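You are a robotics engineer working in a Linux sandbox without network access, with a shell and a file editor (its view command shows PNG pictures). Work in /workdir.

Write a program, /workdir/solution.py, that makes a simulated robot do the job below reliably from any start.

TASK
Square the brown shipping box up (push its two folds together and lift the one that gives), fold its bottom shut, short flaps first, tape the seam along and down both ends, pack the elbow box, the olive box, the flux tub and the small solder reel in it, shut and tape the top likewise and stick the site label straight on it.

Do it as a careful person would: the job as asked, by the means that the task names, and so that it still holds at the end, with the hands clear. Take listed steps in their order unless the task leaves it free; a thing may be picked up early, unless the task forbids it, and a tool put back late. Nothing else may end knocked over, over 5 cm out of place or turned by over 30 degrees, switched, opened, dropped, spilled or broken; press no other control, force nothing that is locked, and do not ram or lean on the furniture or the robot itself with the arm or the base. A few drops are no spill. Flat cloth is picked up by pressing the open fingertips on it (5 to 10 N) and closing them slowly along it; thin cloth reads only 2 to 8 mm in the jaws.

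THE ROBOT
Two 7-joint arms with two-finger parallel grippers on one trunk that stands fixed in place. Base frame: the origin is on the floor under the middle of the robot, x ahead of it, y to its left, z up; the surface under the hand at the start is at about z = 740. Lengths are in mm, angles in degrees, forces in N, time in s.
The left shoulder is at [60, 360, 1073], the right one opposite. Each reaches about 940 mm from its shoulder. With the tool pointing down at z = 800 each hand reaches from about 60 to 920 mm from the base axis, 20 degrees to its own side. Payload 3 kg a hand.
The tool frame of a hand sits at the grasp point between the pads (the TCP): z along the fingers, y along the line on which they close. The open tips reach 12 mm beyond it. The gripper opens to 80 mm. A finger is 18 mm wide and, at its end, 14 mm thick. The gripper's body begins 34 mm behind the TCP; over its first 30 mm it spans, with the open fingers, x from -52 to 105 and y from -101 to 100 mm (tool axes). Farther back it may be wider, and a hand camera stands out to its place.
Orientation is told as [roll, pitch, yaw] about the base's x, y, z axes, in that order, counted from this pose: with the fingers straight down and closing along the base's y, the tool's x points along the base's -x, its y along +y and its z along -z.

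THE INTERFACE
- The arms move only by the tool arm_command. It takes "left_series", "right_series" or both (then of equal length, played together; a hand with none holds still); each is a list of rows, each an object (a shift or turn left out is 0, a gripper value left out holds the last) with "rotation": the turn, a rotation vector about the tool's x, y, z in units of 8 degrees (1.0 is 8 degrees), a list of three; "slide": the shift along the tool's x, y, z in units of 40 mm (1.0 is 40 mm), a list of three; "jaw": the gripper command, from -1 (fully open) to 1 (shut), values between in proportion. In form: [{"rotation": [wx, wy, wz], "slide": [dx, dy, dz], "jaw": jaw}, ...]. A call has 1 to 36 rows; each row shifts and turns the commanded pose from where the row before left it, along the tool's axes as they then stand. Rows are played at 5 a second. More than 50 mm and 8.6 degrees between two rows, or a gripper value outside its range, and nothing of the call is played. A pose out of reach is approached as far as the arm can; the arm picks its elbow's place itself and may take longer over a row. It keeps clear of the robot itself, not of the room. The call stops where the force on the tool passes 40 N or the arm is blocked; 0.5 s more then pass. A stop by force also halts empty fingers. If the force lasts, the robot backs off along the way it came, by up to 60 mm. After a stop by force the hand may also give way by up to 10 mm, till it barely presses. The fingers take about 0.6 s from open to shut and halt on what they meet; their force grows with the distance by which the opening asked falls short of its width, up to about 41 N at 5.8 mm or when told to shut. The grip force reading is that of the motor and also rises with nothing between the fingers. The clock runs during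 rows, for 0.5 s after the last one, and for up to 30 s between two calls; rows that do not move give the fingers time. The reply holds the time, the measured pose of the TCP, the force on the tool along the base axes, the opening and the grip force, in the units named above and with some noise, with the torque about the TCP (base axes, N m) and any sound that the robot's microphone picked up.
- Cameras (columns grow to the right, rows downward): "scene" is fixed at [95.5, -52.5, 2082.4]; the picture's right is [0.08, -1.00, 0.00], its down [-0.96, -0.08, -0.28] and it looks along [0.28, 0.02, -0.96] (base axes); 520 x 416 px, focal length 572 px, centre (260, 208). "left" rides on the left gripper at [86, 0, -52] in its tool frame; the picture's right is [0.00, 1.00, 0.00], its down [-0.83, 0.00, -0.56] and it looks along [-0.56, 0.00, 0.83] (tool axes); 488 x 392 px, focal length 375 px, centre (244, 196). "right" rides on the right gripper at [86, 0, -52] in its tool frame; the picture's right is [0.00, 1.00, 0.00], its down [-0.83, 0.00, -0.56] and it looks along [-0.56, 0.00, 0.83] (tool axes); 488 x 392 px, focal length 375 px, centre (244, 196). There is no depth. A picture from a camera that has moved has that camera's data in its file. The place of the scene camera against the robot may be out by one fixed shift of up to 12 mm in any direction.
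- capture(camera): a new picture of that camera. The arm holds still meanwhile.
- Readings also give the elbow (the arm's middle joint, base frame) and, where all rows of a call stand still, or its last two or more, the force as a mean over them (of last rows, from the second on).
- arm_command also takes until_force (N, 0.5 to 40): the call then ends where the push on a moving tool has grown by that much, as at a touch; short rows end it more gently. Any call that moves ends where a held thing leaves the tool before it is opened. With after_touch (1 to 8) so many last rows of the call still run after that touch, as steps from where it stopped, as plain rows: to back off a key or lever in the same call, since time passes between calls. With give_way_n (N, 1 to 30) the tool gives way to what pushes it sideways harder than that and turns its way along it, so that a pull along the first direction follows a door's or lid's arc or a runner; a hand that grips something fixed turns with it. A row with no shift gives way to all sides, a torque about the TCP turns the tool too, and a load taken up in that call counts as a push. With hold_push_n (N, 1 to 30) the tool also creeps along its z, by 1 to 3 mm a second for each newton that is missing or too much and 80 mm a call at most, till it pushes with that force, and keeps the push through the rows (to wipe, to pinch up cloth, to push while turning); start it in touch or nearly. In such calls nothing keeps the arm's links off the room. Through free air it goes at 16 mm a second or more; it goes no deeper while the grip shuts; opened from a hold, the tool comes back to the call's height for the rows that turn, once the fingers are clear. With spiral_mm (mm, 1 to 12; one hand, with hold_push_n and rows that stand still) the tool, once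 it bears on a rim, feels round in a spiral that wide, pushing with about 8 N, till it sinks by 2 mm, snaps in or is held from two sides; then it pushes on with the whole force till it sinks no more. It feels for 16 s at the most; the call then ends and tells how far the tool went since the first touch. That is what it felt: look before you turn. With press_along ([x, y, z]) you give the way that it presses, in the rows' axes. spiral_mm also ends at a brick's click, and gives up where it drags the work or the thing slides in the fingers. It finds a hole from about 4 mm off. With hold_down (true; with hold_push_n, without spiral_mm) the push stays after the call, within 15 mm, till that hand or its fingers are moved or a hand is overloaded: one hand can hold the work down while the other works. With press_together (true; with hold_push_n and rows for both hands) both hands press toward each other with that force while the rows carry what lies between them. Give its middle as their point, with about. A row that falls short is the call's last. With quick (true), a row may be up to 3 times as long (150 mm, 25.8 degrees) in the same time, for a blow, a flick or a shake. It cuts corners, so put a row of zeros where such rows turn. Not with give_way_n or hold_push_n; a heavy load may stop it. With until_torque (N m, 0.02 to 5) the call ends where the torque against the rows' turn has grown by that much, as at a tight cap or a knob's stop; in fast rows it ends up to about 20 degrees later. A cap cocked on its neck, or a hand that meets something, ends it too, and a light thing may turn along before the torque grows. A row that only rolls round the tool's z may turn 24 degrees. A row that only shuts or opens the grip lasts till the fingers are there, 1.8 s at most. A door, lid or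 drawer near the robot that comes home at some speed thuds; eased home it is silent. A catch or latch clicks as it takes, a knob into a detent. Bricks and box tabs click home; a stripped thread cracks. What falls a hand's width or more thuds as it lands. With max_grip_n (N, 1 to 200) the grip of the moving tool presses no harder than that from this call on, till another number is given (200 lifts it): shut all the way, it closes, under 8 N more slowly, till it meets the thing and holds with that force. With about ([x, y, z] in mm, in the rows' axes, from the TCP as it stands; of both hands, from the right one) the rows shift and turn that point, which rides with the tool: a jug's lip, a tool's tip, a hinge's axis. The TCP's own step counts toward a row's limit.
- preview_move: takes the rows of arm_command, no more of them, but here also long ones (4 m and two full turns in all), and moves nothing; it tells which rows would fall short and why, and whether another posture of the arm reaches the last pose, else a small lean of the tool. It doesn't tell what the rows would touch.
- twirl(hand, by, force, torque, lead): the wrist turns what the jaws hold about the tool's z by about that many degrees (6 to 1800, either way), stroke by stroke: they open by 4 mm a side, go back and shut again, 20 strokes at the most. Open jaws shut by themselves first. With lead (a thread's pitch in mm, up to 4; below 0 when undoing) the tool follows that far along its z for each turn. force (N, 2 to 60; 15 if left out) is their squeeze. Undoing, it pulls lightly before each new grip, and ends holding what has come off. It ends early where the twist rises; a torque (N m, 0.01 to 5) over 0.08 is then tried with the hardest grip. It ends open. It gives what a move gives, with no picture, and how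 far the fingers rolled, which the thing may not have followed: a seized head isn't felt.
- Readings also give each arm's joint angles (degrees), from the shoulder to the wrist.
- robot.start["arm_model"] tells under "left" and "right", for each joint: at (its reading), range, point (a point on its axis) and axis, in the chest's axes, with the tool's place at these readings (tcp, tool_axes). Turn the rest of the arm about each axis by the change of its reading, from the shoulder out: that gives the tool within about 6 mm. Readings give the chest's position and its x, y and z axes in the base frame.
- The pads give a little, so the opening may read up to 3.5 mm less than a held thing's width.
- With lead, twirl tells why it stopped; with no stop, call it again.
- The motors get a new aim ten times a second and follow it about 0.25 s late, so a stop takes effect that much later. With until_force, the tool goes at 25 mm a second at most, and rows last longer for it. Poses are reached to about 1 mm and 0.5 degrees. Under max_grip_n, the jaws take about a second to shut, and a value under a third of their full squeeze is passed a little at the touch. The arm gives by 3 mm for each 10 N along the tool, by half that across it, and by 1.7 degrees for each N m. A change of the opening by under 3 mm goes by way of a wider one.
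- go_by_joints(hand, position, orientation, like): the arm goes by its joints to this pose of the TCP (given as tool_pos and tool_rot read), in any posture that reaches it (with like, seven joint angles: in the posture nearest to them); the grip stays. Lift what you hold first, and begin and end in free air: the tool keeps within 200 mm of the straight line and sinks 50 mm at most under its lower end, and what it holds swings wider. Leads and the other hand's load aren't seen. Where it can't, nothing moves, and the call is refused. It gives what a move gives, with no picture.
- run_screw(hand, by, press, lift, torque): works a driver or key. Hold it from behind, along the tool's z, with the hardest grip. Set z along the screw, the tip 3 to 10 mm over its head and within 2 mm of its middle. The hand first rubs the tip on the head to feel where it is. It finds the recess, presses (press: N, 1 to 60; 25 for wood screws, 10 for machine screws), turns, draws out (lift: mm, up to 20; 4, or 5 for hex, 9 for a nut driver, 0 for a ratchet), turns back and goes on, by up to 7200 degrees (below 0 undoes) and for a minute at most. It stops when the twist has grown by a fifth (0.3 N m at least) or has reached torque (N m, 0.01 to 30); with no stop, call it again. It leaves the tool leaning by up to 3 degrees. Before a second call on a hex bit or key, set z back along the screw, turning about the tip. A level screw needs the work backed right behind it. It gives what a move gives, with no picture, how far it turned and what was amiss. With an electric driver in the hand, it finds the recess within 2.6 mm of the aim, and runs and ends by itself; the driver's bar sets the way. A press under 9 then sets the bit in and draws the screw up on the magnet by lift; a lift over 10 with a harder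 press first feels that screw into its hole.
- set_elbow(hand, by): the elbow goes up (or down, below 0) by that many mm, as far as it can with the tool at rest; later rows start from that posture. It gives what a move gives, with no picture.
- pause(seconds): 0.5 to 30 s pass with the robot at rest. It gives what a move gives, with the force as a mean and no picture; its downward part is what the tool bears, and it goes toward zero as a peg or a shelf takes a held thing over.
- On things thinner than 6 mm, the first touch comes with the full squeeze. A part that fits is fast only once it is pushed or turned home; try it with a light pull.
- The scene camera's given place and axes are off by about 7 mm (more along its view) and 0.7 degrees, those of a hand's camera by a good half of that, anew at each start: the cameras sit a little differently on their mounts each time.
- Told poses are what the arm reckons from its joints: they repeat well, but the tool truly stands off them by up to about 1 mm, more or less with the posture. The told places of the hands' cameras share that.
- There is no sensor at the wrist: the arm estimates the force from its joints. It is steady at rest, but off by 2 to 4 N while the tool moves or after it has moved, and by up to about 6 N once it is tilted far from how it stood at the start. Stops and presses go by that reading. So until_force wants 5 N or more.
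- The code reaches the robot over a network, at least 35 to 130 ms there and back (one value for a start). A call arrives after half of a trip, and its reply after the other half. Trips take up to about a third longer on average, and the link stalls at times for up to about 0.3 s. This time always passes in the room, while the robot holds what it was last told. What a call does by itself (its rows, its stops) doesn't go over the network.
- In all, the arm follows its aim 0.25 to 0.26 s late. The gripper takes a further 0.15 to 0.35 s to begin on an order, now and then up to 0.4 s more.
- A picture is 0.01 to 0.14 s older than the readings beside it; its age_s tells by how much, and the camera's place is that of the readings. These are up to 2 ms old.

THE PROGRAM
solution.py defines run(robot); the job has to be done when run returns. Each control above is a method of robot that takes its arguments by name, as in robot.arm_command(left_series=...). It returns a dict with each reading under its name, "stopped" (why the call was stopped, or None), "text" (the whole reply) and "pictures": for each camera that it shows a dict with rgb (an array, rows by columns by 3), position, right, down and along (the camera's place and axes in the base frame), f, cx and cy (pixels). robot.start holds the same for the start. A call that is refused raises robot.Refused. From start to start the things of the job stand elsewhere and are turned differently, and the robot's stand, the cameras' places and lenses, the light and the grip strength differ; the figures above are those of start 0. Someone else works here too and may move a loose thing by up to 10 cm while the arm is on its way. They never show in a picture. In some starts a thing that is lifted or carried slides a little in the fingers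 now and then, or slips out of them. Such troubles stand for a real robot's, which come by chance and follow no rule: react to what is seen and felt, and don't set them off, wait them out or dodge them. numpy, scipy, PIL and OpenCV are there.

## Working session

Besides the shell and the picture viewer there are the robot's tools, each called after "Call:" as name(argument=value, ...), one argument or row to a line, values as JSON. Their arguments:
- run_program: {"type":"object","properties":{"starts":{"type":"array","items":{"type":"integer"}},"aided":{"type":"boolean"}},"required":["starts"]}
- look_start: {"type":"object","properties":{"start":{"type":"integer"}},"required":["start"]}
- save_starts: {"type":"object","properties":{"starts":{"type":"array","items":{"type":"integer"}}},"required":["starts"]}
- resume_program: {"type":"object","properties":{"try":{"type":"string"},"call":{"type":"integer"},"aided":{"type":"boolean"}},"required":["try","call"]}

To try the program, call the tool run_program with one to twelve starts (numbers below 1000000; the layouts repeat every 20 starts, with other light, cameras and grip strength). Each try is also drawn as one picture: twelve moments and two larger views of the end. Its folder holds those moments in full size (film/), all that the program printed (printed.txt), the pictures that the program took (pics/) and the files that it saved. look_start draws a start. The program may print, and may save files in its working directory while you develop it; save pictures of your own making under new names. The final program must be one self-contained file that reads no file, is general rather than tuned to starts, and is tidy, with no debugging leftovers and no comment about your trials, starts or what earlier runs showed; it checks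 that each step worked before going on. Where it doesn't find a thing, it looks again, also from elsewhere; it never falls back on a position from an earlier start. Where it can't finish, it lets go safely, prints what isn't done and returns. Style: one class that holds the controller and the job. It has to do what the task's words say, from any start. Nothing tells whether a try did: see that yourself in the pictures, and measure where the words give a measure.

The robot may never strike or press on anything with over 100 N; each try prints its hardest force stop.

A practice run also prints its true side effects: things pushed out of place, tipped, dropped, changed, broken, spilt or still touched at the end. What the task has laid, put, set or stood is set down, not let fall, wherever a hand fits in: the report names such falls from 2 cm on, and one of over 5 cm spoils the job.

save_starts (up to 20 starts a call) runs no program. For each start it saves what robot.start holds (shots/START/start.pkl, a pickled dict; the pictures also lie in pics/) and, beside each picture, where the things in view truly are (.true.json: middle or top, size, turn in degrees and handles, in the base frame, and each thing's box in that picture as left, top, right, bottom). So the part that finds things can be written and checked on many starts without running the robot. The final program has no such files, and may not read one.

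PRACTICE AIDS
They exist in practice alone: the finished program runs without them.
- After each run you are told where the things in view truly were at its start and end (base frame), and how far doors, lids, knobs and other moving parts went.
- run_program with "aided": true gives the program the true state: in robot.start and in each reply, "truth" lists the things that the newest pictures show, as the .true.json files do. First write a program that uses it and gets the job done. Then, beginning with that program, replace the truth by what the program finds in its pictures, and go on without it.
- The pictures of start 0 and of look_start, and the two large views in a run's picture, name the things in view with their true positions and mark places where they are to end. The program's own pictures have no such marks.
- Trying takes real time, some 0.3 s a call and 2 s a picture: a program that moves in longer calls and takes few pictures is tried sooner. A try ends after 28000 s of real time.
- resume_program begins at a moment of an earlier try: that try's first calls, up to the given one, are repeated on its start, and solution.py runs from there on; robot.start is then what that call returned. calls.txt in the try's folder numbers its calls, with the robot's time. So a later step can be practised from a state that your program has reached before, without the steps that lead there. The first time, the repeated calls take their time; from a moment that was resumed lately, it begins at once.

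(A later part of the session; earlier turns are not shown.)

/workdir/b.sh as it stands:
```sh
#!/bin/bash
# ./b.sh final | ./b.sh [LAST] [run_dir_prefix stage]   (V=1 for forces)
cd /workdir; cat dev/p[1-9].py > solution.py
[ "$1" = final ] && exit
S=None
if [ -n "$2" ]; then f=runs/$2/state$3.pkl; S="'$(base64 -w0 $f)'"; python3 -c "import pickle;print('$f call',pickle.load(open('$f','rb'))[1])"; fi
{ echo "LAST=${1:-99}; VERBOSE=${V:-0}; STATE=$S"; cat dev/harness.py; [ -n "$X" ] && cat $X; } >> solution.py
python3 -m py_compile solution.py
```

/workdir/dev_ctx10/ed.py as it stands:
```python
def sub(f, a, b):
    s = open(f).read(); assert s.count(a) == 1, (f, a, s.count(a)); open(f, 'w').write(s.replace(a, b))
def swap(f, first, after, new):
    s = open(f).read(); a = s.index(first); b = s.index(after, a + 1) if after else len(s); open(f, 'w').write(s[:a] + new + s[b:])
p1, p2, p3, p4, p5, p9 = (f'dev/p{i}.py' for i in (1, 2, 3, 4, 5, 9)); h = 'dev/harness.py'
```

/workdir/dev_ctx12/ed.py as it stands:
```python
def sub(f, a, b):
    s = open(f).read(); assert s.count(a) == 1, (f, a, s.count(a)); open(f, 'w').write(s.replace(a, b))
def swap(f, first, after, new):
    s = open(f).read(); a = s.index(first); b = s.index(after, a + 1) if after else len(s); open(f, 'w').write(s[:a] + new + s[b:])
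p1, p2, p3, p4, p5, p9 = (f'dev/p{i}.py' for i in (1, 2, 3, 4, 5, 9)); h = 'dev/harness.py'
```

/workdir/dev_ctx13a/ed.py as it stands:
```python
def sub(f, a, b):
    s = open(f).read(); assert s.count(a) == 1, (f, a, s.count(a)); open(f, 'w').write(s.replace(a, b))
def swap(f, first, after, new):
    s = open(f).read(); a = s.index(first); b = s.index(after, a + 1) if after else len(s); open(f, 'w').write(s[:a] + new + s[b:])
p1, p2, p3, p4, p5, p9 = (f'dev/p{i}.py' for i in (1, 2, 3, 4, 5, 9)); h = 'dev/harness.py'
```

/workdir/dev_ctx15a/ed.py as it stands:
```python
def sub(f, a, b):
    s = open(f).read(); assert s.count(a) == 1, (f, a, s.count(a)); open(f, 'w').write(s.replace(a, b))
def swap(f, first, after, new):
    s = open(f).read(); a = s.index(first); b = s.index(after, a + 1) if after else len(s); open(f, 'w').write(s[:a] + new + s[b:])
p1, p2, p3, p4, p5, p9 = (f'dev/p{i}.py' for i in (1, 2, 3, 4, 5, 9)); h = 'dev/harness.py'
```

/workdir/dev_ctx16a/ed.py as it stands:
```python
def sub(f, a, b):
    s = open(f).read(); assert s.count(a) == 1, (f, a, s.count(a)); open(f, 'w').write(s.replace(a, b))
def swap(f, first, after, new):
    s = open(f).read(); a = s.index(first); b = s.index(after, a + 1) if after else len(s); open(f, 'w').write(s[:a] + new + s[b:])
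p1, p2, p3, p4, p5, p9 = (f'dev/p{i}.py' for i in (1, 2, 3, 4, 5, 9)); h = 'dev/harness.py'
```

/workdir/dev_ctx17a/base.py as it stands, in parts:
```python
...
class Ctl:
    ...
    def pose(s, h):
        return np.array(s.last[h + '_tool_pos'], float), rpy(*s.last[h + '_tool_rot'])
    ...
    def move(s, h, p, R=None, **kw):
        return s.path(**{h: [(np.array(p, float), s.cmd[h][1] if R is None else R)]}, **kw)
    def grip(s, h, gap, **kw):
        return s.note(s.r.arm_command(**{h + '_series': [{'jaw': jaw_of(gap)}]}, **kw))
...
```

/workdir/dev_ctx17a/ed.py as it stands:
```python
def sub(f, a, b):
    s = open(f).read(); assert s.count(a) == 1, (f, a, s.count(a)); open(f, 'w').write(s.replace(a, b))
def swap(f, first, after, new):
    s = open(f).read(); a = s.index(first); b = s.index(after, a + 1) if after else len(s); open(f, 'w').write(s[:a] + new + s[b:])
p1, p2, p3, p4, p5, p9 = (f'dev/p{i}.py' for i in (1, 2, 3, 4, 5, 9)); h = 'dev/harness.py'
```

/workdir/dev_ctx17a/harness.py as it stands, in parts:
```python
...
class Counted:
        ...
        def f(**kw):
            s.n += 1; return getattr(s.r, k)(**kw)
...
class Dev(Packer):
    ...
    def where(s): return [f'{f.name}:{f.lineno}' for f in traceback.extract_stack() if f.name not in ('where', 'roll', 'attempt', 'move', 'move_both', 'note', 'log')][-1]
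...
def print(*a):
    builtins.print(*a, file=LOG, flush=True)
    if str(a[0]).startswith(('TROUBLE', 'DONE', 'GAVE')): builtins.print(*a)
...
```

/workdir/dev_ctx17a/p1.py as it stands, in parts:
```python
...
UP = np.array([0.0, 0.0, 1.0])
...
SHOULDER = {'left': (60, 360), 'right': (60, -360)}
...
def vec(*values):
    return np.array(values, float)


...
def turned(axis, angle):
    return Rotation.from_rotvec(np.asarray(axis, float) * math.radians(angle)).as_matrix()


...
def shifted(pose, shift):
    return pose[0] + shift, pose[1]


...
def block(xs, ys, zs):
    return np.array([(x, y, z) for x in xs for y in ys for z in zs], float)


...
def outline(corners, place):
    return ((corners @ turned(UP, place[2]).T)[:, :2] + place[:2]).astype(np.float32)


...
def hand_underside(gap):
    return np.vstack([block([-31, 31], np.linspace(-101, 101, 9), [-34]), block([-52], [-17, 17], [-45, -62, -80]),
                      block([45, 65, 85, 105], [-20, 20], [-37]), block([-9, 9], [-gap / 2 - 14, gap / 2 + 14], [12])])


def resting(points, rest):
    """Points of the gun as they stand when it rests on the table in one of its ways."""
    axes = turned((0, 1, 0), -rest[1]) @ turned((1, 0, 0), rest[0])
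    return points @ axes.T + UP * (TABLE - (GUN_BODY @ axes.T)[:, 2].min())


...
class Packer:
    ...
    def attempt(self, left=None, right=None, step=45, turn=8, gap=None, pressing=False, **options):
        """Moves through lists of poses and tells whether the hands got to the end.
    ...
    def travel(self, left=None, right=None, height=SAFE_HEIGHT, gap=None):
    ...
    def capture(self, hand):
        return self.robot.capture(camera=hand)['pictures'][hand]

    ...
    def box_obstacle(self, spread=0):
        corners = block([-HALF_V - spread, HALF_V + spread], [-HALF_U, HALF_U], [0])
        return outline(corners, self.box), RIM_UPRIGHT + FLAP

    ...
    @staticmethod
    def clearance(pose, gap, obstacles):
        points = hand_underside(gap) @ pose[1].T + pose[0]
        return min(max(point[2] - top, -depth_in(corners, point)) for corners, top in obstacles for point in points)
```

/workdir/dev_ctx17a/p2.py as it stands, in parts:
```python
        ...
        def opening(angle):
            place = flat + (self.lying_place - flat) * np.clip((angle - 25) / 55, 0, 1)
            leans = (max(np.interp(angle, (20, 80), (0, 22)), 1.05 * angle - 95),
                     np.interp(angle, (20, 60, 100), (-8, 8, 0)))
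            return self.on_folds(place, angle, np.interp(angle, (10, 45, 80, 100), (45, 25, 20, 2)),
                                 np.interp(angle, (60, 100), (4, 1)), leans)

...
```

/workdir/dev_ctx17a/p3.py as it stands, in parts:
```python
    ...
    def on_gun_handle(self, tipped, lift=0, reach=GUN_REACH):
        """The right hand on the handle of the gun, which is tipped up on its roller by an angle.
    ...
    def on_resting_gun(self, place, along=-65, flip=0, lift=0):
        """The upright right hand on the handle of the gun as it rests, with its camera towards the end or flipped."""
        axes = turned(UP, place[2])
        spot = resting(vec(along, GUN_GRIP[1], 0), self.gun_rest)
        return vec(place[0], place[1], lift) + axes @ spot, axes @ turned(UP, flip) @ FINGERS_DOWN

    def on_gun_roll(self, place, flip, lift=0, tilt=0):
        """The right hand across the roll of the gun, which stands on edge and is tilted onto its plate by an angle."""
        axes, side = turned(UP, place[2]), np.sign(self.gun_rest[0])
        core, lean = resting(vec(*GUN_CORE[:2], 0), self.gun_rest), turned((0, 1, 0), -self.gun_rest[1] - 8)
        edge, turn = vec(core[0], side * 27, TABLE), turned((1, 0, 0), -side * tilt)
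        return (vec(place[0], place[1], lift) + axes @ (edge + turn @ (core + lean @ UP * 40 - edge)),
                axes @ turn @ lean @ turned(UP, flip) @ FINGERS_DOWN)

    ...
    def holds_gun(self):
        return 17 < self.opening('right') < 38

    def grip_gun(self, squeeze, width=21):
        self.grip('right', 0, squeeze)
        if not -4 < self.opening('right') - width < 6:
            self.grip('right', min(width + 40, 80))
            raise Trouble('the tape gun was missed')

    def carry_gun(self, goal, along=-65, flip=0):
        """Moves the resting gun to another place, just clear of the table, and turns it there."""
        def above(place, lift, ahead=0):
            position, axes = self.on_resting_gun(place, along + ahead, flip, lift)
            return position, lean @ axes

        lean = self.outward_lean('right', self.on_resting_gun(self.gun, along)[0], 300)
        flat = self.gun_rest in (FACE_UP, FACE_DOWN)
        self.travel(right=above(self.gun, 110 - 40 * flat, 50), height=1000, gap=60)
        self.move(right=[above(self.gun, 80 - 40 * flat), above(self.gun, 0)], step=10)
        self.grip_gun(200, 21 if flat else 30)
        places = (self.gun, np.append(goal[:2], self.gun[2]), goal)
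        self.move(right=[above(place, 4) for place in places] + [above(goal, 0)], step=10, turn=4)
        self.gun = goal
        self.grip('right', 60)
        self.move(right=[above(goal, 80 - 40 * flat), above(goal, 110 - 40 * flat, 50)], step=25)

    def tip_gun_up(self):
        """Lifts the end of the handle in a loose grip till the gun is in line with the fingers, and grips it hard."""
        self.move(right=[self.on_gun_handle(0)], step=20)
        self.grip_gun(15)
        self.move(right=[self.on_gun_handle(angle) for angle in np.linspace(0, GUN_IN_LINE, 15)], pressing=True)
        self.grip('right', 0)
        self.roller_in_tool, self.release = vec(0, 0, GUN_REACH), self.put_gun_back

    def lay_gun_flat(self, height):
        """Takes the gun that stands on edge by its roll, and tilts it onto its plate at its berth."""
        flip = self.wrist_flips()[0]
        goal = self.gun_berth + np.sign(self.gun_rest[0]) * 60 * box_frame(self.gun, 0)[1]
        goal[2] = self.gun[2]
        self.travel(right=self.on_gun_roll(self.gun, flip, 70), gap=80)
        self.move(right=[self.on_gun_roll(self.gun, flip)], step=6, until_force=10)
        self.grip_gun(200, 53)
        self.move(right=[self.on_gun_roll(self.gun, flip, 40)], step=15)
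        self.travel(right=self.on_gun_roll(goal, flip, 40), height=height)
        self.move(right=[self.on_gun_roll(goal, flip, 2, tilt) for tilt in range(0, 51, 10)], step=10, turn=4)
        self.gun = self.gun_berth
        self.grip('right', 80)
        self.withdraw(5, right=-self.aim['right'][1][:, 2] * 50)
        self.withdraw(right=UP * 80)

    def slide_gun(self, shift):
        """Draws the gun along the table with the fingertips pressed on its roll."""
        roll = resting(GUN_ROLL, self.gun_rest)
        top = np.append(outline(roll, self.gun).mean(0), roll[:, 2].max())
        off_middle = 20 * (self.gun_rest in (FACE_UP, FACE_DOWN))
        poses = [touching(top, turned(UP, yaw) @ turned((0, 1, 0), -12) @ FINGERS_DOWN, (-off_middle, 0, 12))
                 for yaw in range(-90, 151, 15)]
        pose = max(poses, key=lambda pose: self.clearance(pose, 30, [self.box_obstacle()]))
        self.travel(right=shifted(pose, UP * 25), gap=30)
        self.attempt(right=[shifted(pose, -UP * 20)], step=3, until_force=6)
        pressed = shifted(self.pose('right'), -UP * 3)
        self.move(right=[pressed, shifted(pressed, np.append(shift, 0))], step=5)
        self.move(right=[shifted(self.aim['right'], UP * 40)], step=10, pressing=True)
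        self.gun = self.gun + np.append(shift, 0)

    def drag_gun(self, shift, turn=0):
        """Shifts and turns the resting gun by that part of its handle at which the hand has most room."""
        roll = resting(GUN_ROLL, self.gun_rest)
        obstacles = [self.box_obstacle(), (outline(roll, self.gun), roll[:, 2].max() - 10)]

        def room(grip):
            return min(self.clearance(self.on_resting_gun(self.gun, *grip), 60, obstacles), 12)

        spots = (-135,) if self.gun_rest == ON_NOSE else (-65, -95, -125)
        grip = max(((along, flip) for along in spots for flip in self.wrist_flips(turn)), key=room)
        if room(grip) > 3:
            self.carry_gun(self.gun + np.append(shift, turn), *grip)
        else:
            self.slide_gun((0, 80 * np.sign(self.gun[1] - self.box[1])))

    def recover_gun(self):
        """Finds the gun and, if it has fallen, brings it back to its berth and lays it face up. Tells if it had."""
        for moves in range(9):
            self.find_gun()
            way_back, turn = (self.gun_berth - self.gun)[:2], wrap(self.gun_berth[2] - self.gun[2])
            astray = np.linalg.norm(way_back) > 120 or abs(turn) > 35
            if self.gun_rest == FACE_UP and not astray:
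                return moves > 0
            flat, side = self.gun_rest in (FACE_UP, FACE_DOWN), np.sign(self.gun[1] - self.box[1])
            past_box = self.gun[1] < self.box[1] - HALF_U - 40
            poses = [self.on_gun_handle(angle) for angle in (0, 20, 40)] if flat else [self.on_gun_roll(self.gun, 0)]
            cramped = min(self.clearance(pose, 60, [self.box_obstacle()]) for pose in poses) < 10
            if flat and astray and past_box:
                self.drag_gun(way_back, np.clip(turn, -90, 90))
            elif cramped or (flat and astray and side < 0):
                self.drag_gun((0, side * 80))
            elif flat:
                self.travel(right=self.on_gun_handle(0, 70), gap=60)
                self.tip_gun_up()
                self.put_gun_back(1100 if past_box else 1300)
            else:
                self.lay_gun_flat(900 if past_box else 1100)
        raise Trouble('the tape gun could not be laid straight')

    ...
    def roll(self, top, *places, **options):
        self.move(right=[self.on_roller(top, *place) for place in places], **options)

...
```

View /workdir/runs/143_start210/film.png

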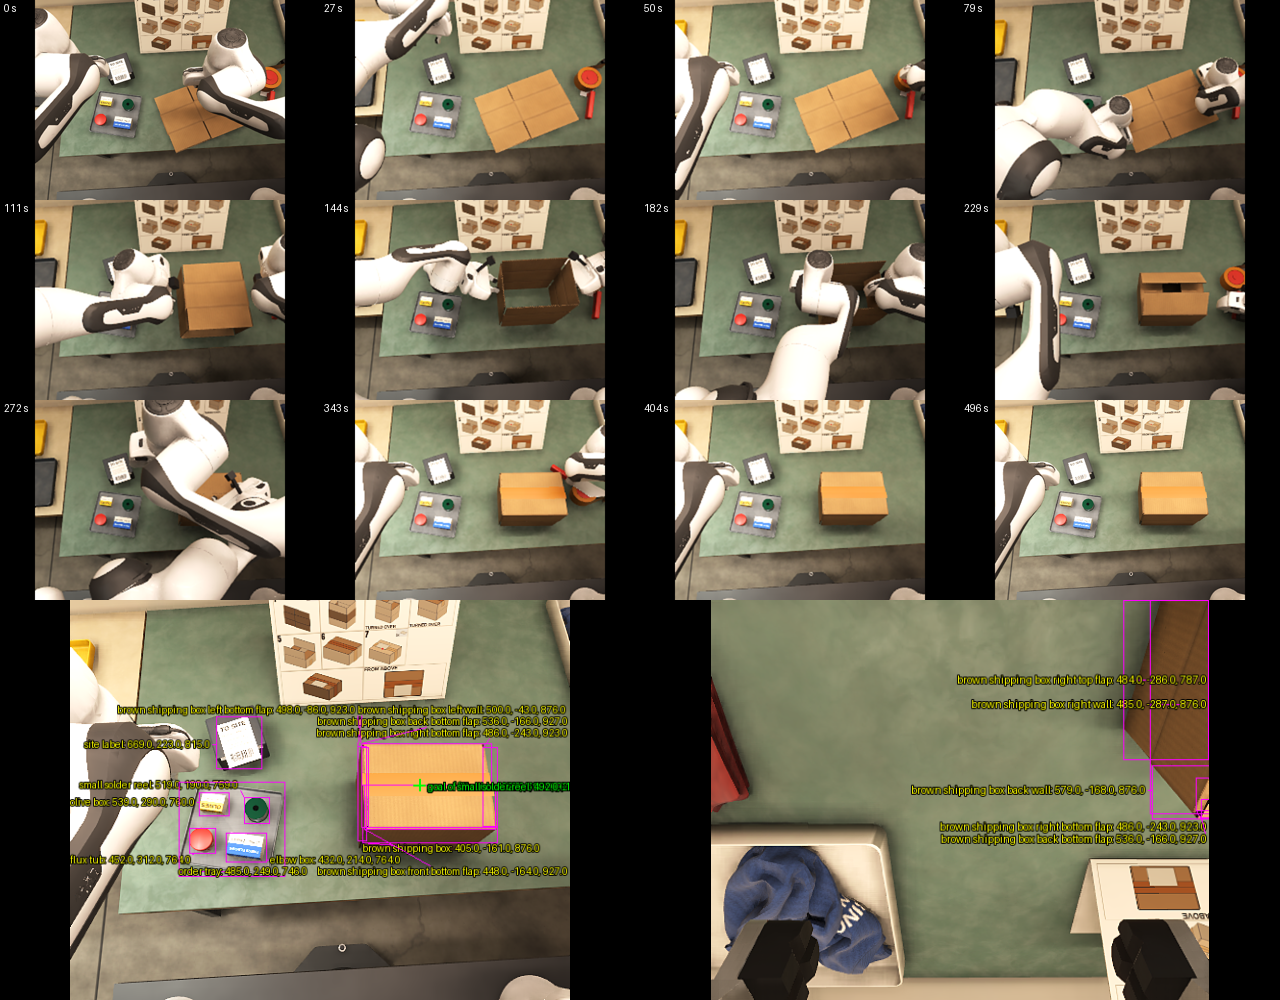

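```bash
cd /workdir; ls runs/143_start210/film; sed -n '140,152p' runs/143_start210/calls.txt | cut -c1-200; cat > dev/x.py <<'EOF'
def work(s):
    r = s.readings
    print('DONE', r['right_joint angles'], r['right_elbow'], r['right_tool_pos'], r['right_tool_rot'])
    print('DONE', s.robot.start['arm_model']['right'] if 'arm_model' in s.robot.start else None)
    s.robot.capture(camera='scene'); s.robot.capture(camera='left')
Dev.work = work
EOF
X=dev/x.py ./b.sh
```

```text
00_0s.png
01_27s.png
02_50s.png
03_79s.png
04_111s.png
05_144s.png
06_182s.png
07_229s.png
08_272s.png
09_343s.png
10_404s.png
11_496s.png
140 334.8 s capture
141 337.7 s arm_command
142 337.7 s capture
143 343.0 s arm_command
144 345.6 s arm_command
145 347.7 s arm_command
146 348.9 s arm_command
147 352.3 s arm_command
148 354.4 s arm_command
149 355.2 s go_by_joints
150 358.1 s arm_command
151 359.2 s go_by_joints
152 363.3 s arm_command
```

Call:
resume_program(
  try="runs/143_start210",
  call=144,
)

```text
start 210: the program ran to its end; ended at 346 s after 2 calls; force stops 0; side effects: order box back bottom is still touched; picture: runs/144_start210/film.png
truly, at the start (base frame, mm): elbow box middle [432.0, 214.0, 764.0], turned 78.0 degrees; brown shipping box inside top [414.0, -96.0, 828.0], turned -72.0 degrees; olive box middle [539.0, 290.0, 760.0], turned 78.0 degrees; flux tub middle [452.0, 312.0, 764.0], turned 78.0 degrees; small solder reel middle [519.0, 190.0, 759.0], turned 78.0 degrees; site label middle [669.0, 223.0, 815.0], turned -74.0 degrees; brown shipping box back wall middle [508.0, -244.0, 752.0], turned to 178.0 degrees (shut 90.0, open 0.0); brown shipping box left wall middle [445.0, -49.0, 749.0], turned to 2.0 degrees (shut 90.0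, open 0.0); brown shipping box front top flap middle [546.0, -54.0, 742.0], turned to 0.0 degrees (shut 90.0, open 0.0); brown shipping box back top flap middle [598.0, -215.0, 752.0], turned to 0.0 degrees (shut 90.0, open 0.0); brown shipping box left top flap middle [531.0, -21.0, 749.0], turned to 0.0 degrees (shut 90.0, open 0.0); brown shipping box front bottom flap middle [367.0, -111.0, 742.0], turned to 0.0 degrees (shut 90.0, open 0.0); brown shipping box back bottom flap middle [419.0, -273.0, 752.0], turned to 0.0 degrees (shut 90.0, open 0.0); brown shipping box left bottom flap middle [360.0, -77.0, 749.0], turned to 0.0 degrees (shut 90.0, open 0.0); order tray middle [485.0, 249.0, 746.0], turned 78.0 degrees; label feeder middle [694.0, 230.0, 777.0], turned -74.0 degrees
truly, at the end (base frame, mm): brown shipping box middle [404.0, -159.0, 876.0], turned -93.0 degrees; elbow box middle [432.0, 214.0, 764.0], turned 78.0 degrees; brown shipping box inside top [490.0, -163.0, 921.0], turned -93.0 degrees; olive box middle [539.0, 290.0, 760.0], turned 78.0 degrees; flux tub middle [452.0, 312.0, 764.0], turned 78.0 degrees; small solder reel middle [519.0, 190.0, 759.0], turned 78.0 degrees; site label middle [669.0, 223.0, 815.0], turned -74.0 degrees; red tape gun middle [565.0, -413.0, 767.0], turned -135.0 degrees; brown shipping box right bottom flap middle [485.0, -240.0, 923.0], turned to 90.2 degrees (shut 90.0, open 0.0); brown shipping box back bottom flap middle [534.0, -162.0, 927.0], turned to 90.2 degrees (shut 90.0, open 0.0); brown shipping box front top flap middle [404.0, -159.0, 783.0], turned to 0.6 degrees (shut 90.0, open 0.0); brown shipping box front bottom flap middle [447.0, -161.0, 927.0], turned to 90.3 degrees (shut 90.0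, open 0.0); brown shipping box left bottom flap middle [496.0, -83.0, 923.0], turned to 90.1 degrees (shut 90.0, open 0.0); brown shipping box left top flap middle [497.0, -40.0, 787.0], turned to 0.0 degrees (shut 90.0, open 0.0); shipping box leaflet middle [893.0, -82.0, 873.0], turned -90.0 degrees; brown shipping box left wall middle [497.0, -40.0, 876.0], turned to 91.2 degrees (shut 90.0, open 0.0)
truly, parts that move: brown shipping box back wall turns from 90 (shut) to 0 (open) degrees: 178 at the start, 48 to 178 on the way, 88.8 at the end; brown shipping box left wall turns from 90 (shut) to 0 (open) degrees: 2 at the start, 2 to 132 on the way, 91.2 at the end; brown shipping box front top flap turns from 90 (shut) to 0 (open) degrees: 0 at the start, 0 to 2.6 on the way, 0.6 at the end; brown shipping box back top flap turns from 90 (shut) to 0 (open) degrees: 0 at the start, -0.7 to 1.3 on the way, 1.2 at the end; brown shipping box left top flap turns from 90 (shut) to 0 (open) degrees: 0 at the start, 0 to 0 on the way, 0 at the end; brown shipping box front bottom flap turns from 90 (shut) to 0 (open) degrees: 0 at the start, 0 to 90.3 on the way, 90.3 at the end; brown shipping box back bottom flap turns from 90 (shut) to 0 (open) degrees: 0 at the start, 0 to 90.3 on the way, 90.2 at the end; brown shipping box left bottom flap turns from 90 (shut) to 0 (open) degrees: 0 at the start, 0 to 148.3 on the way, 90.1 at the end
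DONE [0.1, 35.3, 0.1, 117.5, 0.2, 26.6, -46.8] [310.0, -359.0, 1283.0] [649.0, -357.6, 774.2] [-0.4, -0.6, 46.8]
DONE {'at': [18.72, -1.87, 7.61, 135.11, 0.3, 46.71, 26.15], 'range': [[-164.0, 164.0], [-99.0, 99.0], [-164.0, 164.0], [6.0, 174.0], [-164.0, 164.0], [-33.0, 179.0], [-209.0, 119.0]], 'point': [[60.0, -360.0, 0.0], [60.0, -360.0, 0.0], [50.2, -363.3, 315.8], [124.1, -326.7, 318.5], [425.8, -178.4, 115.4], [425.8, -178.4, 115.4], [504.9, -139.7, 8.5]], 'axis': [[0.0, 0.0, 1.0], [-0.3209, 0.9471, 0.0], [-0.0309, -0.0105, 0.9995], [-0.4435, 0.8963, -0.0043], [0.654, 0.3203, -0.6853], [-0.4403, 0.8978, -0.0006], [0.0007, -0.0003, -1.0]], 'slides': [False, False, False, False, False, False, False], 'tcp': [505.0, -139.7, -91.5], 'tool_axes': [[-1.0, 0.0004, -0.0007], [0.0004, 1.0, -0.0003], [0.0007, -0.0003, -1.0]]}
```

```bash
cd /workdir; cat > /tmp/e.py <<'EOF'
exec(open('dev/ed.py').read())
sub(p1, '''def resting(points, rest):''', '''def right_wrist_underside(pose):
    """The wrist stands nearer to the shoulder than the hand does, and bulges to the left."""
    behind = pose[0] - pose[1][:, 2] * 207
    azimuth = math.degrees(math.atan2(behind[1] - SHOULDER['right'][1], behind[0] - SHOULDER['right'][0]))
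    return behind + block([-140, -90, -40], [-55, 40, 130], [-55]) @ turned(UP, azimuth).T


def resting(points, rest):''')
sub(p1, '''    def clearance(pose, gap, obstacles):
        points = hand_underside(gap) @ pose[1].T + pose[0]
        return''', '''    def clearance(pose, gap, obstacles, more_points=()):
        points = [*hand_underside(gap) @ pose[1].T + pose[0], *more_points]
        return''')
sub(p3, '''    def carry_gun(self, goal''', '''    def room_at_gun(self, pose, gap, *obstacles):
        return self.clearance(pose, gap, [self.box_obstacle(), *obstacles], right_wrist_underside(pose))

    def abandon_gun(self, pose, gap, height=None):
        """Takes the gun back to where it was gripped, over some height if one is given, and lets go of it."""
        if self.opening('right') > 15:
            if height:
                self.travel(right=shifted(pose, UP * 40), height=height)
            self.attempt(right=[pose], step=5, until_force=8)
        self.grip('right', gap)

    def carry_gun(self, goal''')
sub(p3, '''        self.move(right=[above(self.gun, 80 - 40 * flat), above(self.gun, 0)], step=10)
        self.grip_gun(200, 21 if flat else 30)
''', '''        self.move(right=[above(self.gun, 80 - 40 * flat), above(self.gun, 0)], step=10)
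        self.grip_gun(200, 21 if flat else 30)
        self.release = lambda: self.grip('right', 60)
''')
sub(p3, '''        self.gun = goal
        self.grip('right', 60)
''', '''        self.gun, self.release = goal, None
        self.grip('right', 60)
''')
sub(p3, '''        self.grip_gun(15)
''', '''        self.grip_gun(15)
        self.release = lambda: self.abandon_gun(self.on_gun_handle(0), 60)
''')
sub(p3, '''        self.grip_gun(200, 53)
''', '''        self.grip_gun(200, 53)
        self.release = lambda: self.abandon_gun(self.on_gun_roll(self.gun, flip), 80, height)
''')
sub(p3, '''        self.gun = self.gun_berth
        self.grip('right', 80)
''', '''        self.gun, self.release = self.gun_berth, None
        self.grip('right', 80)
''')
sub(p3, '''key=lambda pose: self.clearance(pose, 30, [self.box_obstacle()]))''', '''key=lambda pose: self.room_at_gun(pose, 30))''')
sub(p3, '''        obstacles = [self.box_obstacle(), (outline(roll, self.gun), roll[:, 2].max() - 10)]
''', '''        obstacle = outline(roll, self.gun), roll[:, 2].max() - 10
''')
sub(p3, '''min(self.clearance(self.on_resting_gun(self.gun, *grip), 60, obstacles), 12)''', '''min(self.room_at_gun(self.on_resting_gun(self.gun, *grip), 60, obstacle), 12)''')
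sub(p3, '''min(self.clearance(pose, 60, [self.box_obstacle()]) for pose in poses) < 10''', '''min(self.room_at_gun(pose, 60) for pose in poses) < 10''')
EOF
python3 /tmp/e.py; cat > dev/x.py <<'EOF'
_i = Dev.persist
def persist(s, step):
    if not hasattr(s, 'once'):
        s.once = 1; s.robot.n = 136; s.gun_berth = s.gun; s.lost_at = vec(474, -436, 1171); s.roller_in_tool = vec(0,0,265)
    return _i(s, step)
Dev.persist = persist
EOF
X=dev/x.py ./b.sh 4 143_start210 4
```

```text
runs/143_start210/state4.pkl call 83
```

Call:
resume_program(
  try="runs/143_start210",
  call=136,
)

```text
start 210: the program ran to its end; ended at 606 s after 116 calls; force stops 0; side effects: none; picture: runs/145_start210/film.png
truly, at the start (base frame, mm): elbow box middle [432.0, 214.0, 764.0], turned 78.0 degrees; brown shipping box inside top [414.0, -96.0, 828.0], turned -72.0 degrees; olive box middle [539.0, 290.0, 760.0], turned 78.0 degrees; flux tub middle [452.0, 312.0, 764.0], turned 78.0 degrees; small solder reel middle [519.0, 190.0, 759.0], turned 78.0 degrees; site label middle [669.0, 223.0, 815.0], turned -74.0 degrees; brown shipping box back wall middle [508.0, -244.0, 752.0], turned to 178.0 degrees (shut 90.0, open 0.0); brown shipping box left wall middle [445.0, -49.0, 749.0], turned to 2.0 degrees (shut 90.0, open 0.0); brown shipping box front top flap middle [546.0, -54.0, 742.0], turned to 0.0 degrees (shut 90.0, open 0.0); brown shipping box back top flap middle [598.0, -215.0, 752.0], turned to 0.0 degrees (shut 90.0, open 0.0); brown shipping box left top flap middle [531.0, -21.0, 749.0], turned to 0.0 degrees (shut 90.0, open 0.0); brown shipping box front bottom flap middle [367.0, -111.0, 742.0], turned to 0.0 degrees (shut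 90.0, open 0.0); brown shipping box back bottom flap middle [419.0, -273.0, 752.0], turned to 0.0 degrees (shut 90.0, open 0.0); brown shipping box left bottom flap middle [360.0, -77.0, 749.0], turned to 0.0 degrees (shut 90.0, open 0.0); order tray middle [485.0, 249.0, 746.0], turned 78.0 degrees; label feeder middle [694.0, 230.0, 777.0], turned -74.0 degrees
truly, at the end (base frame, mm): brown shipping box middle [404.0, -158.0, 876.0], turned -93.0 degrees; elbow box middle [432.0, 214.0, 764.0], turned 78.0 degrees; brown shipping box inside top [490.0, -163.0, 921.0], turned -93.0 degrees; olive box middle [539.0, 290.0, 760.0], turned 78.0 degrees; flux tub middle [452.0, 312.0, 764.0], turned 78.0 degrees; small solder reel middle [519.0, 190.0, 759.0], turned 78.0 degrees; site label middle [669.0, 223.0, 815.0], turned -74.0 degrees; brown shipping box right bottom flap middle [485.0, -239.0, 923.0], turned to 90.2 degrees (shut 90.0, open 0.0); brown shipping box right wall middle [484.0, -282.0, 876.0], turned to 91.2 degrees (shut 90.0, open 0.0); brown shipping box front bottom flap middle [447.0, -160.0, 927.0], turned to 90.3 degrees (shut 90.0, open 0.0); order tray middle [485.0, 249.0, 746.0], turned 78.0 degrees; red tape gun middle [584.0, -499.0, 769.0], turned -16.0 degrees; brown shipping box back bottom flap middle [534.0, -161.0, 927.0], turned to 90.1 degrees (shut 90.0, open 0.0); brown shipping box right top flap middle [484.0, -282.0, 787.0], turned to -0.0 degrees (shut 90.0, open 0.0); brown shipping box left wall middle [497.0, -39.0, 876.0], turned to 91.2 degrees (shut 90.0, open 0.0); brown shipping box left bottom flap middle [496.0, -82.0, 923.0], turned to 90.1 degrees (shut 90.0, open 0.0)
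truly, parts that move: brown shipping box back wall turns from 90 (shut) to 0 (open) degrees: 178 at the start, 48 to 178 on the way, 88.8 at the end; brown shipping box left wall turns from 90 (shut) to 0 (open) degrees: 2 at the start, 2 to 132 on the way, 91.2 at the end; brown shipping box front top flap turns from 90 (shut) to 0 (open) degrees: 0 at the start, -0.1 to 2.6 on the way, 0.5 at the end; brown shipping box back top flap turns from 90 (shut) to 0 (open) degrees: 0 at the start, -0.7 to 1.8 on the way, 1.1 at the end; brown shipping box left top flap turns from 90 (shut) to 0 (open) degrees: 0 at the start, 0 to 0 on the way, 0 at the end; brown shipping box front bottom flap turns from 90 (shut) to 0 (open) degrees: 0 at the start, 0 to 90.3 on the way, 90.3 at the end; brown shipping box back bottom flap turns from 90 (shut) to 0 (open) degrees: 0 at the start, 0 to 90.3 on the way, 90.1 at the end; brown shipping box left bottom flap turns from 90 (shut) to 0 (open) degrees: 0 at the start, 0 to 148.3 on the way, 90.1 at the end
DONE
```

```bash
cd /workdir; cat > dev/xdrop.py <<'EOF'
_init = Dev.__init__
def init(s, robot):
    _init(s, robot); real = robot.r
    seed = int(abs(sum(robot.start['right_tool_pos']) * 10 + sum(robot.start['left_joint angles']) * 10) + robot.start['pictures']['right']['f'] * 100) + SALT
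    s.drop = [int(np.random.RandomState(seed).randint(5, 215))]
    def arm_command(**kw):
        robot.n += 1
        rows = kw.get('right_series')
        if s.drop and rows and s.release is not None and s.roller_in_tool is not None and 'slide' in rows[0] and s.holds_gun() and 'until_force' not in kw:
            if s.drop[0] < len(rows):
                k = s.drop.pop(); kw['right_series'] = rows[:k] + [dict(rows[k], jaw=0.1), {}, {}, {}, {}]; kw.pop('quick', None)
                real.arm_command(**kw); robot.n += 1
                r = real.arm_command(right_series=[{'jaw': 1}, {}, {}, {}])
                print('DONE drop', robot.n, s.where(), [f.name for f in traceback.extract_stack()][-6:-3], r['right_tool_pos'])
                return dict(r, stopped='stopped (right hand): the held thing left the tool')
            s.drop[0] -= len(rows)
        return real.arm_command(**kw)
    robot.arm_command = arm_command
Dev.__init__ = init
SALT = 1
EOF
X=dev/xdrop.py ./b.sh 4
```

```text
(no output)
```

Call:
run_program(
  starts=[100,101,102,103,104,105,106,107,108,109,111,112],
)

```text
start 100: the program ran to its end; ended at 423 s after 173 calls; force stops 0; side effects: none; picture: runs/146_start100/film.png
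truly, at the start (base frame, mm): elbow box middle [354.0, 299.0, 764.0], turned 6.0 degrees; brown shipping box inside top [384.0, -153.0, 828.0], turned -73.0 degrees; olive box middle [461.0, 220.0, 760.0], turned 6.0 degrees; flux tub middle [454.0, 310.0, 764.0], turned 6.0 degrees; small solder reel middle [359.0, 209.0, 759.0], turned 6.0 degrees; site label middle [590.0, 61.0, 815.0], turned -108.0 degrees; shipping box leaflet middle [854.0, -196.0, 873.0], turned -93.0 degrees; brown shipping box back top flap middle [567.0, -275.0, 752.0], turned to 0.0 degrees (shut 90.0, open 0.0); order tray middle [404.0, 259.0, 746.0], turned 6.0 degrees; brown shipping box right top flap middle [573.0, -309.0, 745.0], turned to -0.0 degrees (shut 90.0, open 0.0); brown shipping box front top flap middle [517.0, -112.0, 742.0], turned to 0.0 degrees (shut 90.0, open 0.0); brown shipping box left top flap middle [503.0, -80.0, 749.0], turned to 0.0 degrees (shut 90.0, open 0.0); label feeder middle [615.0, 53.0, 777.0], turned -108.0 degrees; brown shipping box back wall middle [477.0, -302.0, 752.0], turned to 178.0 degrees (shut 90.0, open 0.0); brown shipping box right wall middle [487.0, -336.0, 745.0], turned to 2.0 degrees (shut 90.0, open 0.0); brown shipping box left wall middle [417.0, -106.0, 749.0], turned to 2.0 degrees (shut 90.0, open 0.0)
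truly, at the end (base frame, mm): brown shipping box middle [403.0, -176.0, 876.0], turned -95.0 degrees; brown shipping box inside top [489.0, -184.0, 921.0], turned -95.0 degrees; brown shipping box right bottom flap middle [481.0, -259.0, 922.0], turned to 91.1 degrees (shut 90.0, open 0.0); brown shipping box right wall middle [479.0, -302.0, 876.0], turned to 91.9 degrees (shut 90.0, open 0.0); brown shipping box front bottom flap middle [446.0, -180.0, 927.0], turned to 90.3 degrees (shut 90.0, open 0.0); brown shipping box back bottom flap middle [533.0, -182.0, 927.0], turned to 90.2 degrees (shut 90.0, open 0.0); red tape gun middle [526.0, -552.0, 769.0], turned -4.0 degrees; brown shipping box right top flap middle [479.0, -302.0, 787.0], turned to 0.3 degrees (shut 90.0, open 0.0); brown shipping box back wall middle [576.0, -186.0, 876.0], turned to 88.1 degrees (shut 90.0, open 0.0)
truly, parts that move: brown shipping box back top flap turns from 90 (shut) to 0 (open) degrees: 0 at the start, 0 to 0.5 on the way, 0.5 at the end; brown shipping box right top flap turns from 90 (shut) to 0 (open) degrees: -0 at the start, -0 to 0.3 on the way, 0.3 at the end; brown shipping box front top flap turns from 90 (shut) to 0 (open) degrees: 0 at the start, 0 to 2.3 on the way, 1 at the end; brown shipping box left top flap turns from 90 (shut) to 0 (open) degrees: 0 at the start, 0 to 0 on the way, 0 at the end; brown shipping box back wall turns from 90 (shut) to 0 (open) degrees: 178 at the start, 49.2 to 178 on the way, 88.1 at the end; brown shipping box right wall turns from 90 (shut) to 0 (open) degrees: 2 at the start, 2 to 130.8 on the way, 91.9 at the end; brown shipping box left wall turns from 90 (shut) to 0 (open) degrees: 2 at the start, 2 to 130.8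 on the way, 91.9 at the end; brown shipping box right bottom flap turns from 90 (shut) to 0 (open) degrees: -0 at the start, -0 to 150.2 on the way, 91.1 at the end
DONE drop 127 arm_command:1795 ['roll', 'roll', 'move'] [447.7, -531.3, 1012.4]
TROUBLE [127] what was held slipped out of the fingers tape_bottom:1418 tape:1411 run_tape:1341 end_tape:1316
DONE

start 101: the program ran to its end; ended at 535 s after 241 calls; force stops 0; side effects: none; picture: runs/146_start101/film.png
truly, at the start (base frame, mm): brown shipping box middle [571.0, -206.0, 742.0], turned -87.0 degrees; elbow box middle [623.0, 253.0, 764.0], turned -83.0 degrees; brown shipping box inside top [527.0, -209.0, 828.0], turned -87.0 degrees; olive box middle [545.0, 146.0, 760.0], turned -83.0 degrees; flux tub middle [635.0, 154.0, 764.0], turned -83.0 degrees; small solder reel middle [533.0, 247.0, 759.0], turned -83.0 degrees; site label middle [762.0, 26.0, 815.0], turned -84.0 degrees; brown shipping box back wall middle [581.0, -376.0, 752.0], turned to 178.0 degrees (shut 90.0, open 0.0); brown shipping box back bottom flap middle [487.0, -381.0, 752.0], turned to 0.0 degrees (shut 90.0, open 0.0); brown shipping box back top flap middle [675.0, -370.0, 752.0], turned to 0.0 degrees (shut 90.0, open 0.0); brown shipping box left wall middle [569.0, -171.0, 749.0], turned to 2.0 degrees (shut 90.0, open 0.0); brown shipping box front bottom flap middle [477.0, -212.0, 742.0], turned to 0.0 degrees (shut 90.0, open 0.0); order tray middle [584.0, 203.0, 746.0], turned -83.0 degrees; brown shipping box left bottom flap middle [479.0, -176.0, 749.0], turned to 0.0 degrees (shut 90.0, open 0.0); brown shipping box front top flap middle [665.0, -201.0, 742.0], turned to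 0.0 degrees (shut 90.0, open 0.0); brown shipping box left top flap middle [659.0, -166.0, 749.0], turned to 0.0 degrees (shut 90.0, open 0.0)
truly, at the end (base frame, mm): brown shipping box middle [426.0, -152.0, 876.0], turned -95.0 degrees; elbow box middle [623.0, 253.0, 764.0], turned -83.0 degrees; brown shipping box inside top [513.0, -160.0, 921.0], turned -95.0 degrees; olive box middle [545.0, 146.0, 760.0], turned -83.0 degrees; flux tub middle [635.0, 154.0, 764.0], turned -83.0 degrees; small solder reel middle [533.0, 247.0, 759.0], turned -83.0 degrees; site label middle [762.0, 26.0, 815.0], turned -84.0 degrees; brown shipping box right bottom flap middle [505.0, -236.0, 923.0], turned to 90.9 degrees (shut 90.0, open 0.0); brown shipping box right wall middle [503.0, -279.0, 876.0], turned to 91.3 degrees (shut 90.0, open 0.0); brown shipping box front bottom flap middle [470.0, -156.0, 927.0], turned to 90.3 degrees (shut 90.0, open 0.0); brown shipping box back bottom flap middle [557.0, -159.0, 927.0], turned to 90.1 degrees (shut 90.0, open 0.0); brown shipping box right top flap middle [503.0, -279.0, 787.0], turned to -0.0 degrees (shut 90.0, open 0.0); brown shipping box left wall middle [524.0, -36.0, 876.0], turned to 91.3 degrees (shut 90.0, open 0.0); order tray middle [584.0, 203.0, 746.0], turned -83.0 degrees; red tape gun middle [601.0, -634.0, 769.0], turned 4.0 degrees; brown shipping box left bottom flap middle [521.0, -79.0, 923.0], turned to 90.4 degrees (shut 90.0, open 0.0)
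truly, parts that move: brown shipping box back wall turns from 90 (shut) to 0 (open) degrees: 178 at the start, 51.1 to 178 on the way, 88.7 at the end; brown shipping box back bottom flap turns from 90 (shut) to 0 (open) degrees: 0 at the start, 0 to 90.3 on the way, 90.1 at the end; brown shipping box back top flap turns from 90 (shut) to 0 (open) degrees: 0 at the start, -0.7 to 0.8 on the way, 0.5 at the end; brown shipping box left wall turns from 90 (shut) to 0 (open) degrees: 2 at the start, 2 to 128.9 on the way, 91.3 at the end; brown shipping box front bottom flap turns from 90 (shut) to 0 (open) degrees: 0 at the start, 0 to 90.3 on the way, 90.3 at the end; brown shipping box left bottom flap turns from 90 (shut) to 0 (open) degrees: 0 at the start, 0 to 147.7 on the way, 90.4 at the end; brown shipping box front top flap turns from 90 (shut) to 0 (open) degrees: 0 at the start, 0 to 3 on the way, 1.3 at the end; brown shipping box left top flap turns from 90 (shut) to 0 (open) degrees: 0 at the start, 0 to 0 on the way, 0 at the end
DONE drop 130 arm_command:1795 ['roll', 'roll', 'move'] [498.4, -282.2, 1203.2]
TROUBLE [130] what was held slipped out of the fingers tape_bottom:1418 tape:1411 run_tape:1337 tape_seam:1304
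DONE

start 102: the program ran to its end; ended at 693 s after 300 calls; force stops 0; side effects: none; picture: runs/146_start102/film.png
truly, at the start (base frame, mm): brown shipping box middle [503.0, -43.0, 742.0], turned -98.0 degrees; elbow box middle [415.0, 194.0, 764.0], turned 76.0 degrees; brown shipping box inside top [458.0, -37.0, 828.0], turned -98.0 degrees; olive box middle [525.0, 266.0, 760.0], turned 76.0 degrees; flux tub middle [439.0, 291.0, 764.0], turned 76.0 degrees; small solder reel middle [501.0, 167.0, 759.0], turned 76.0 degrees; site label middle [675.0, 143.0, 815.0], turned -80.0 degrees; brown shipping box back top flap middle [572.0, -224.0, 752.0], turned to 0.0 degrees (shut 90.0, open 0.0); brown shipping box back wall middle [479.0, -211.0, 752.0], turned to 178.0 degrees (shut 90.0, open 0.0); brown shipping box front top flap middle [595.0, -56.0, 742.0], turned to 0.0 degrees (shut 90.0, open 0.0); brown shipping box left top flap middle [596.0, -21.0, 749.0], turned to 0.0 degrees (shut 90.0, open 0.0); order tray middle [469.0, 227.0, 746.0], turned 76.0 degrees; brown shipping box left wall middle [507.0, -8.0, 749.0], turned to 2.0 degrees (shut 90.0, open 0.0); brown shipping box back bottom flap middle [386.0, -198.0, 752.0], turned to 0.0 degrees (shut 90.0, open 0.0); brown shipping box front bottom flap middle [410.0, -30.0, 742.0], turned to 0.0 degrees (shut 90.0, open 0.0); brown shipping box left bottom flap middle [418.0, 4.0, 749.0], turned to 0.0 degrees (shut 90.0, open 0.0)
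truly, at the end (base frame, mm): brown shipping box middle [400.0, -152.0, 876.0], turned -95.0 degrees; elbow box middle [415.0, 194.0, 764.0], turned 76.0 degrees; brown shipping box inside top [486.0, -159.0, 921.0], turned -95.0 degrees; olive box middle [525.0, 266.0, 760.0], turned 76.0 degrees; flux tub middle [439.0, 291.0, 764.0], turned 76.0 degrees; small solder reel middle [501.0, 167.0, 759.0], turned 76.0 degrees; site label middle [675.0, 143.0, 815.0], turned -80.0 degrees; brown shipping box right bottom flap middle [479.0, -236.0, 923.0], turned to 90.5 degrees (shut 90.0, open 0.0); brown shipping box right wall middle [476.0, -279.0, 876.0], turned to 90.7 degrees (shut 90.0, open 0.0); red tape gun middle [526.0, -508.0, 769.0], turned -5.0 degrees; brown shipping box front bottom flap middle [443.0, -155.0, 927.0], turned to 90.3 degrees (shut 90.0, open 0.0); brown shipping box back bottom flap middle [530.0, -161.0, 927.0], turned to 90.2 degrees (shut 90.0, open 0.0); order tray middle [469.0, 227.0, 746.0], turned 76.0 degrees; brown shipping box right top flap middle [476.0, -279.0, 787.0], turned to -0.0 degrees (shut 90.0, open 0.0); brown shipping box left wall middle [497.0, -37.0, 876.0], turned to 90.7 degrees (shut 90.0, open 0.0); brown shipping box left bottom flap middle [494.0, -80.0, 923.0], turned to 90.3 degrees (shut 90.0, open 0.0)
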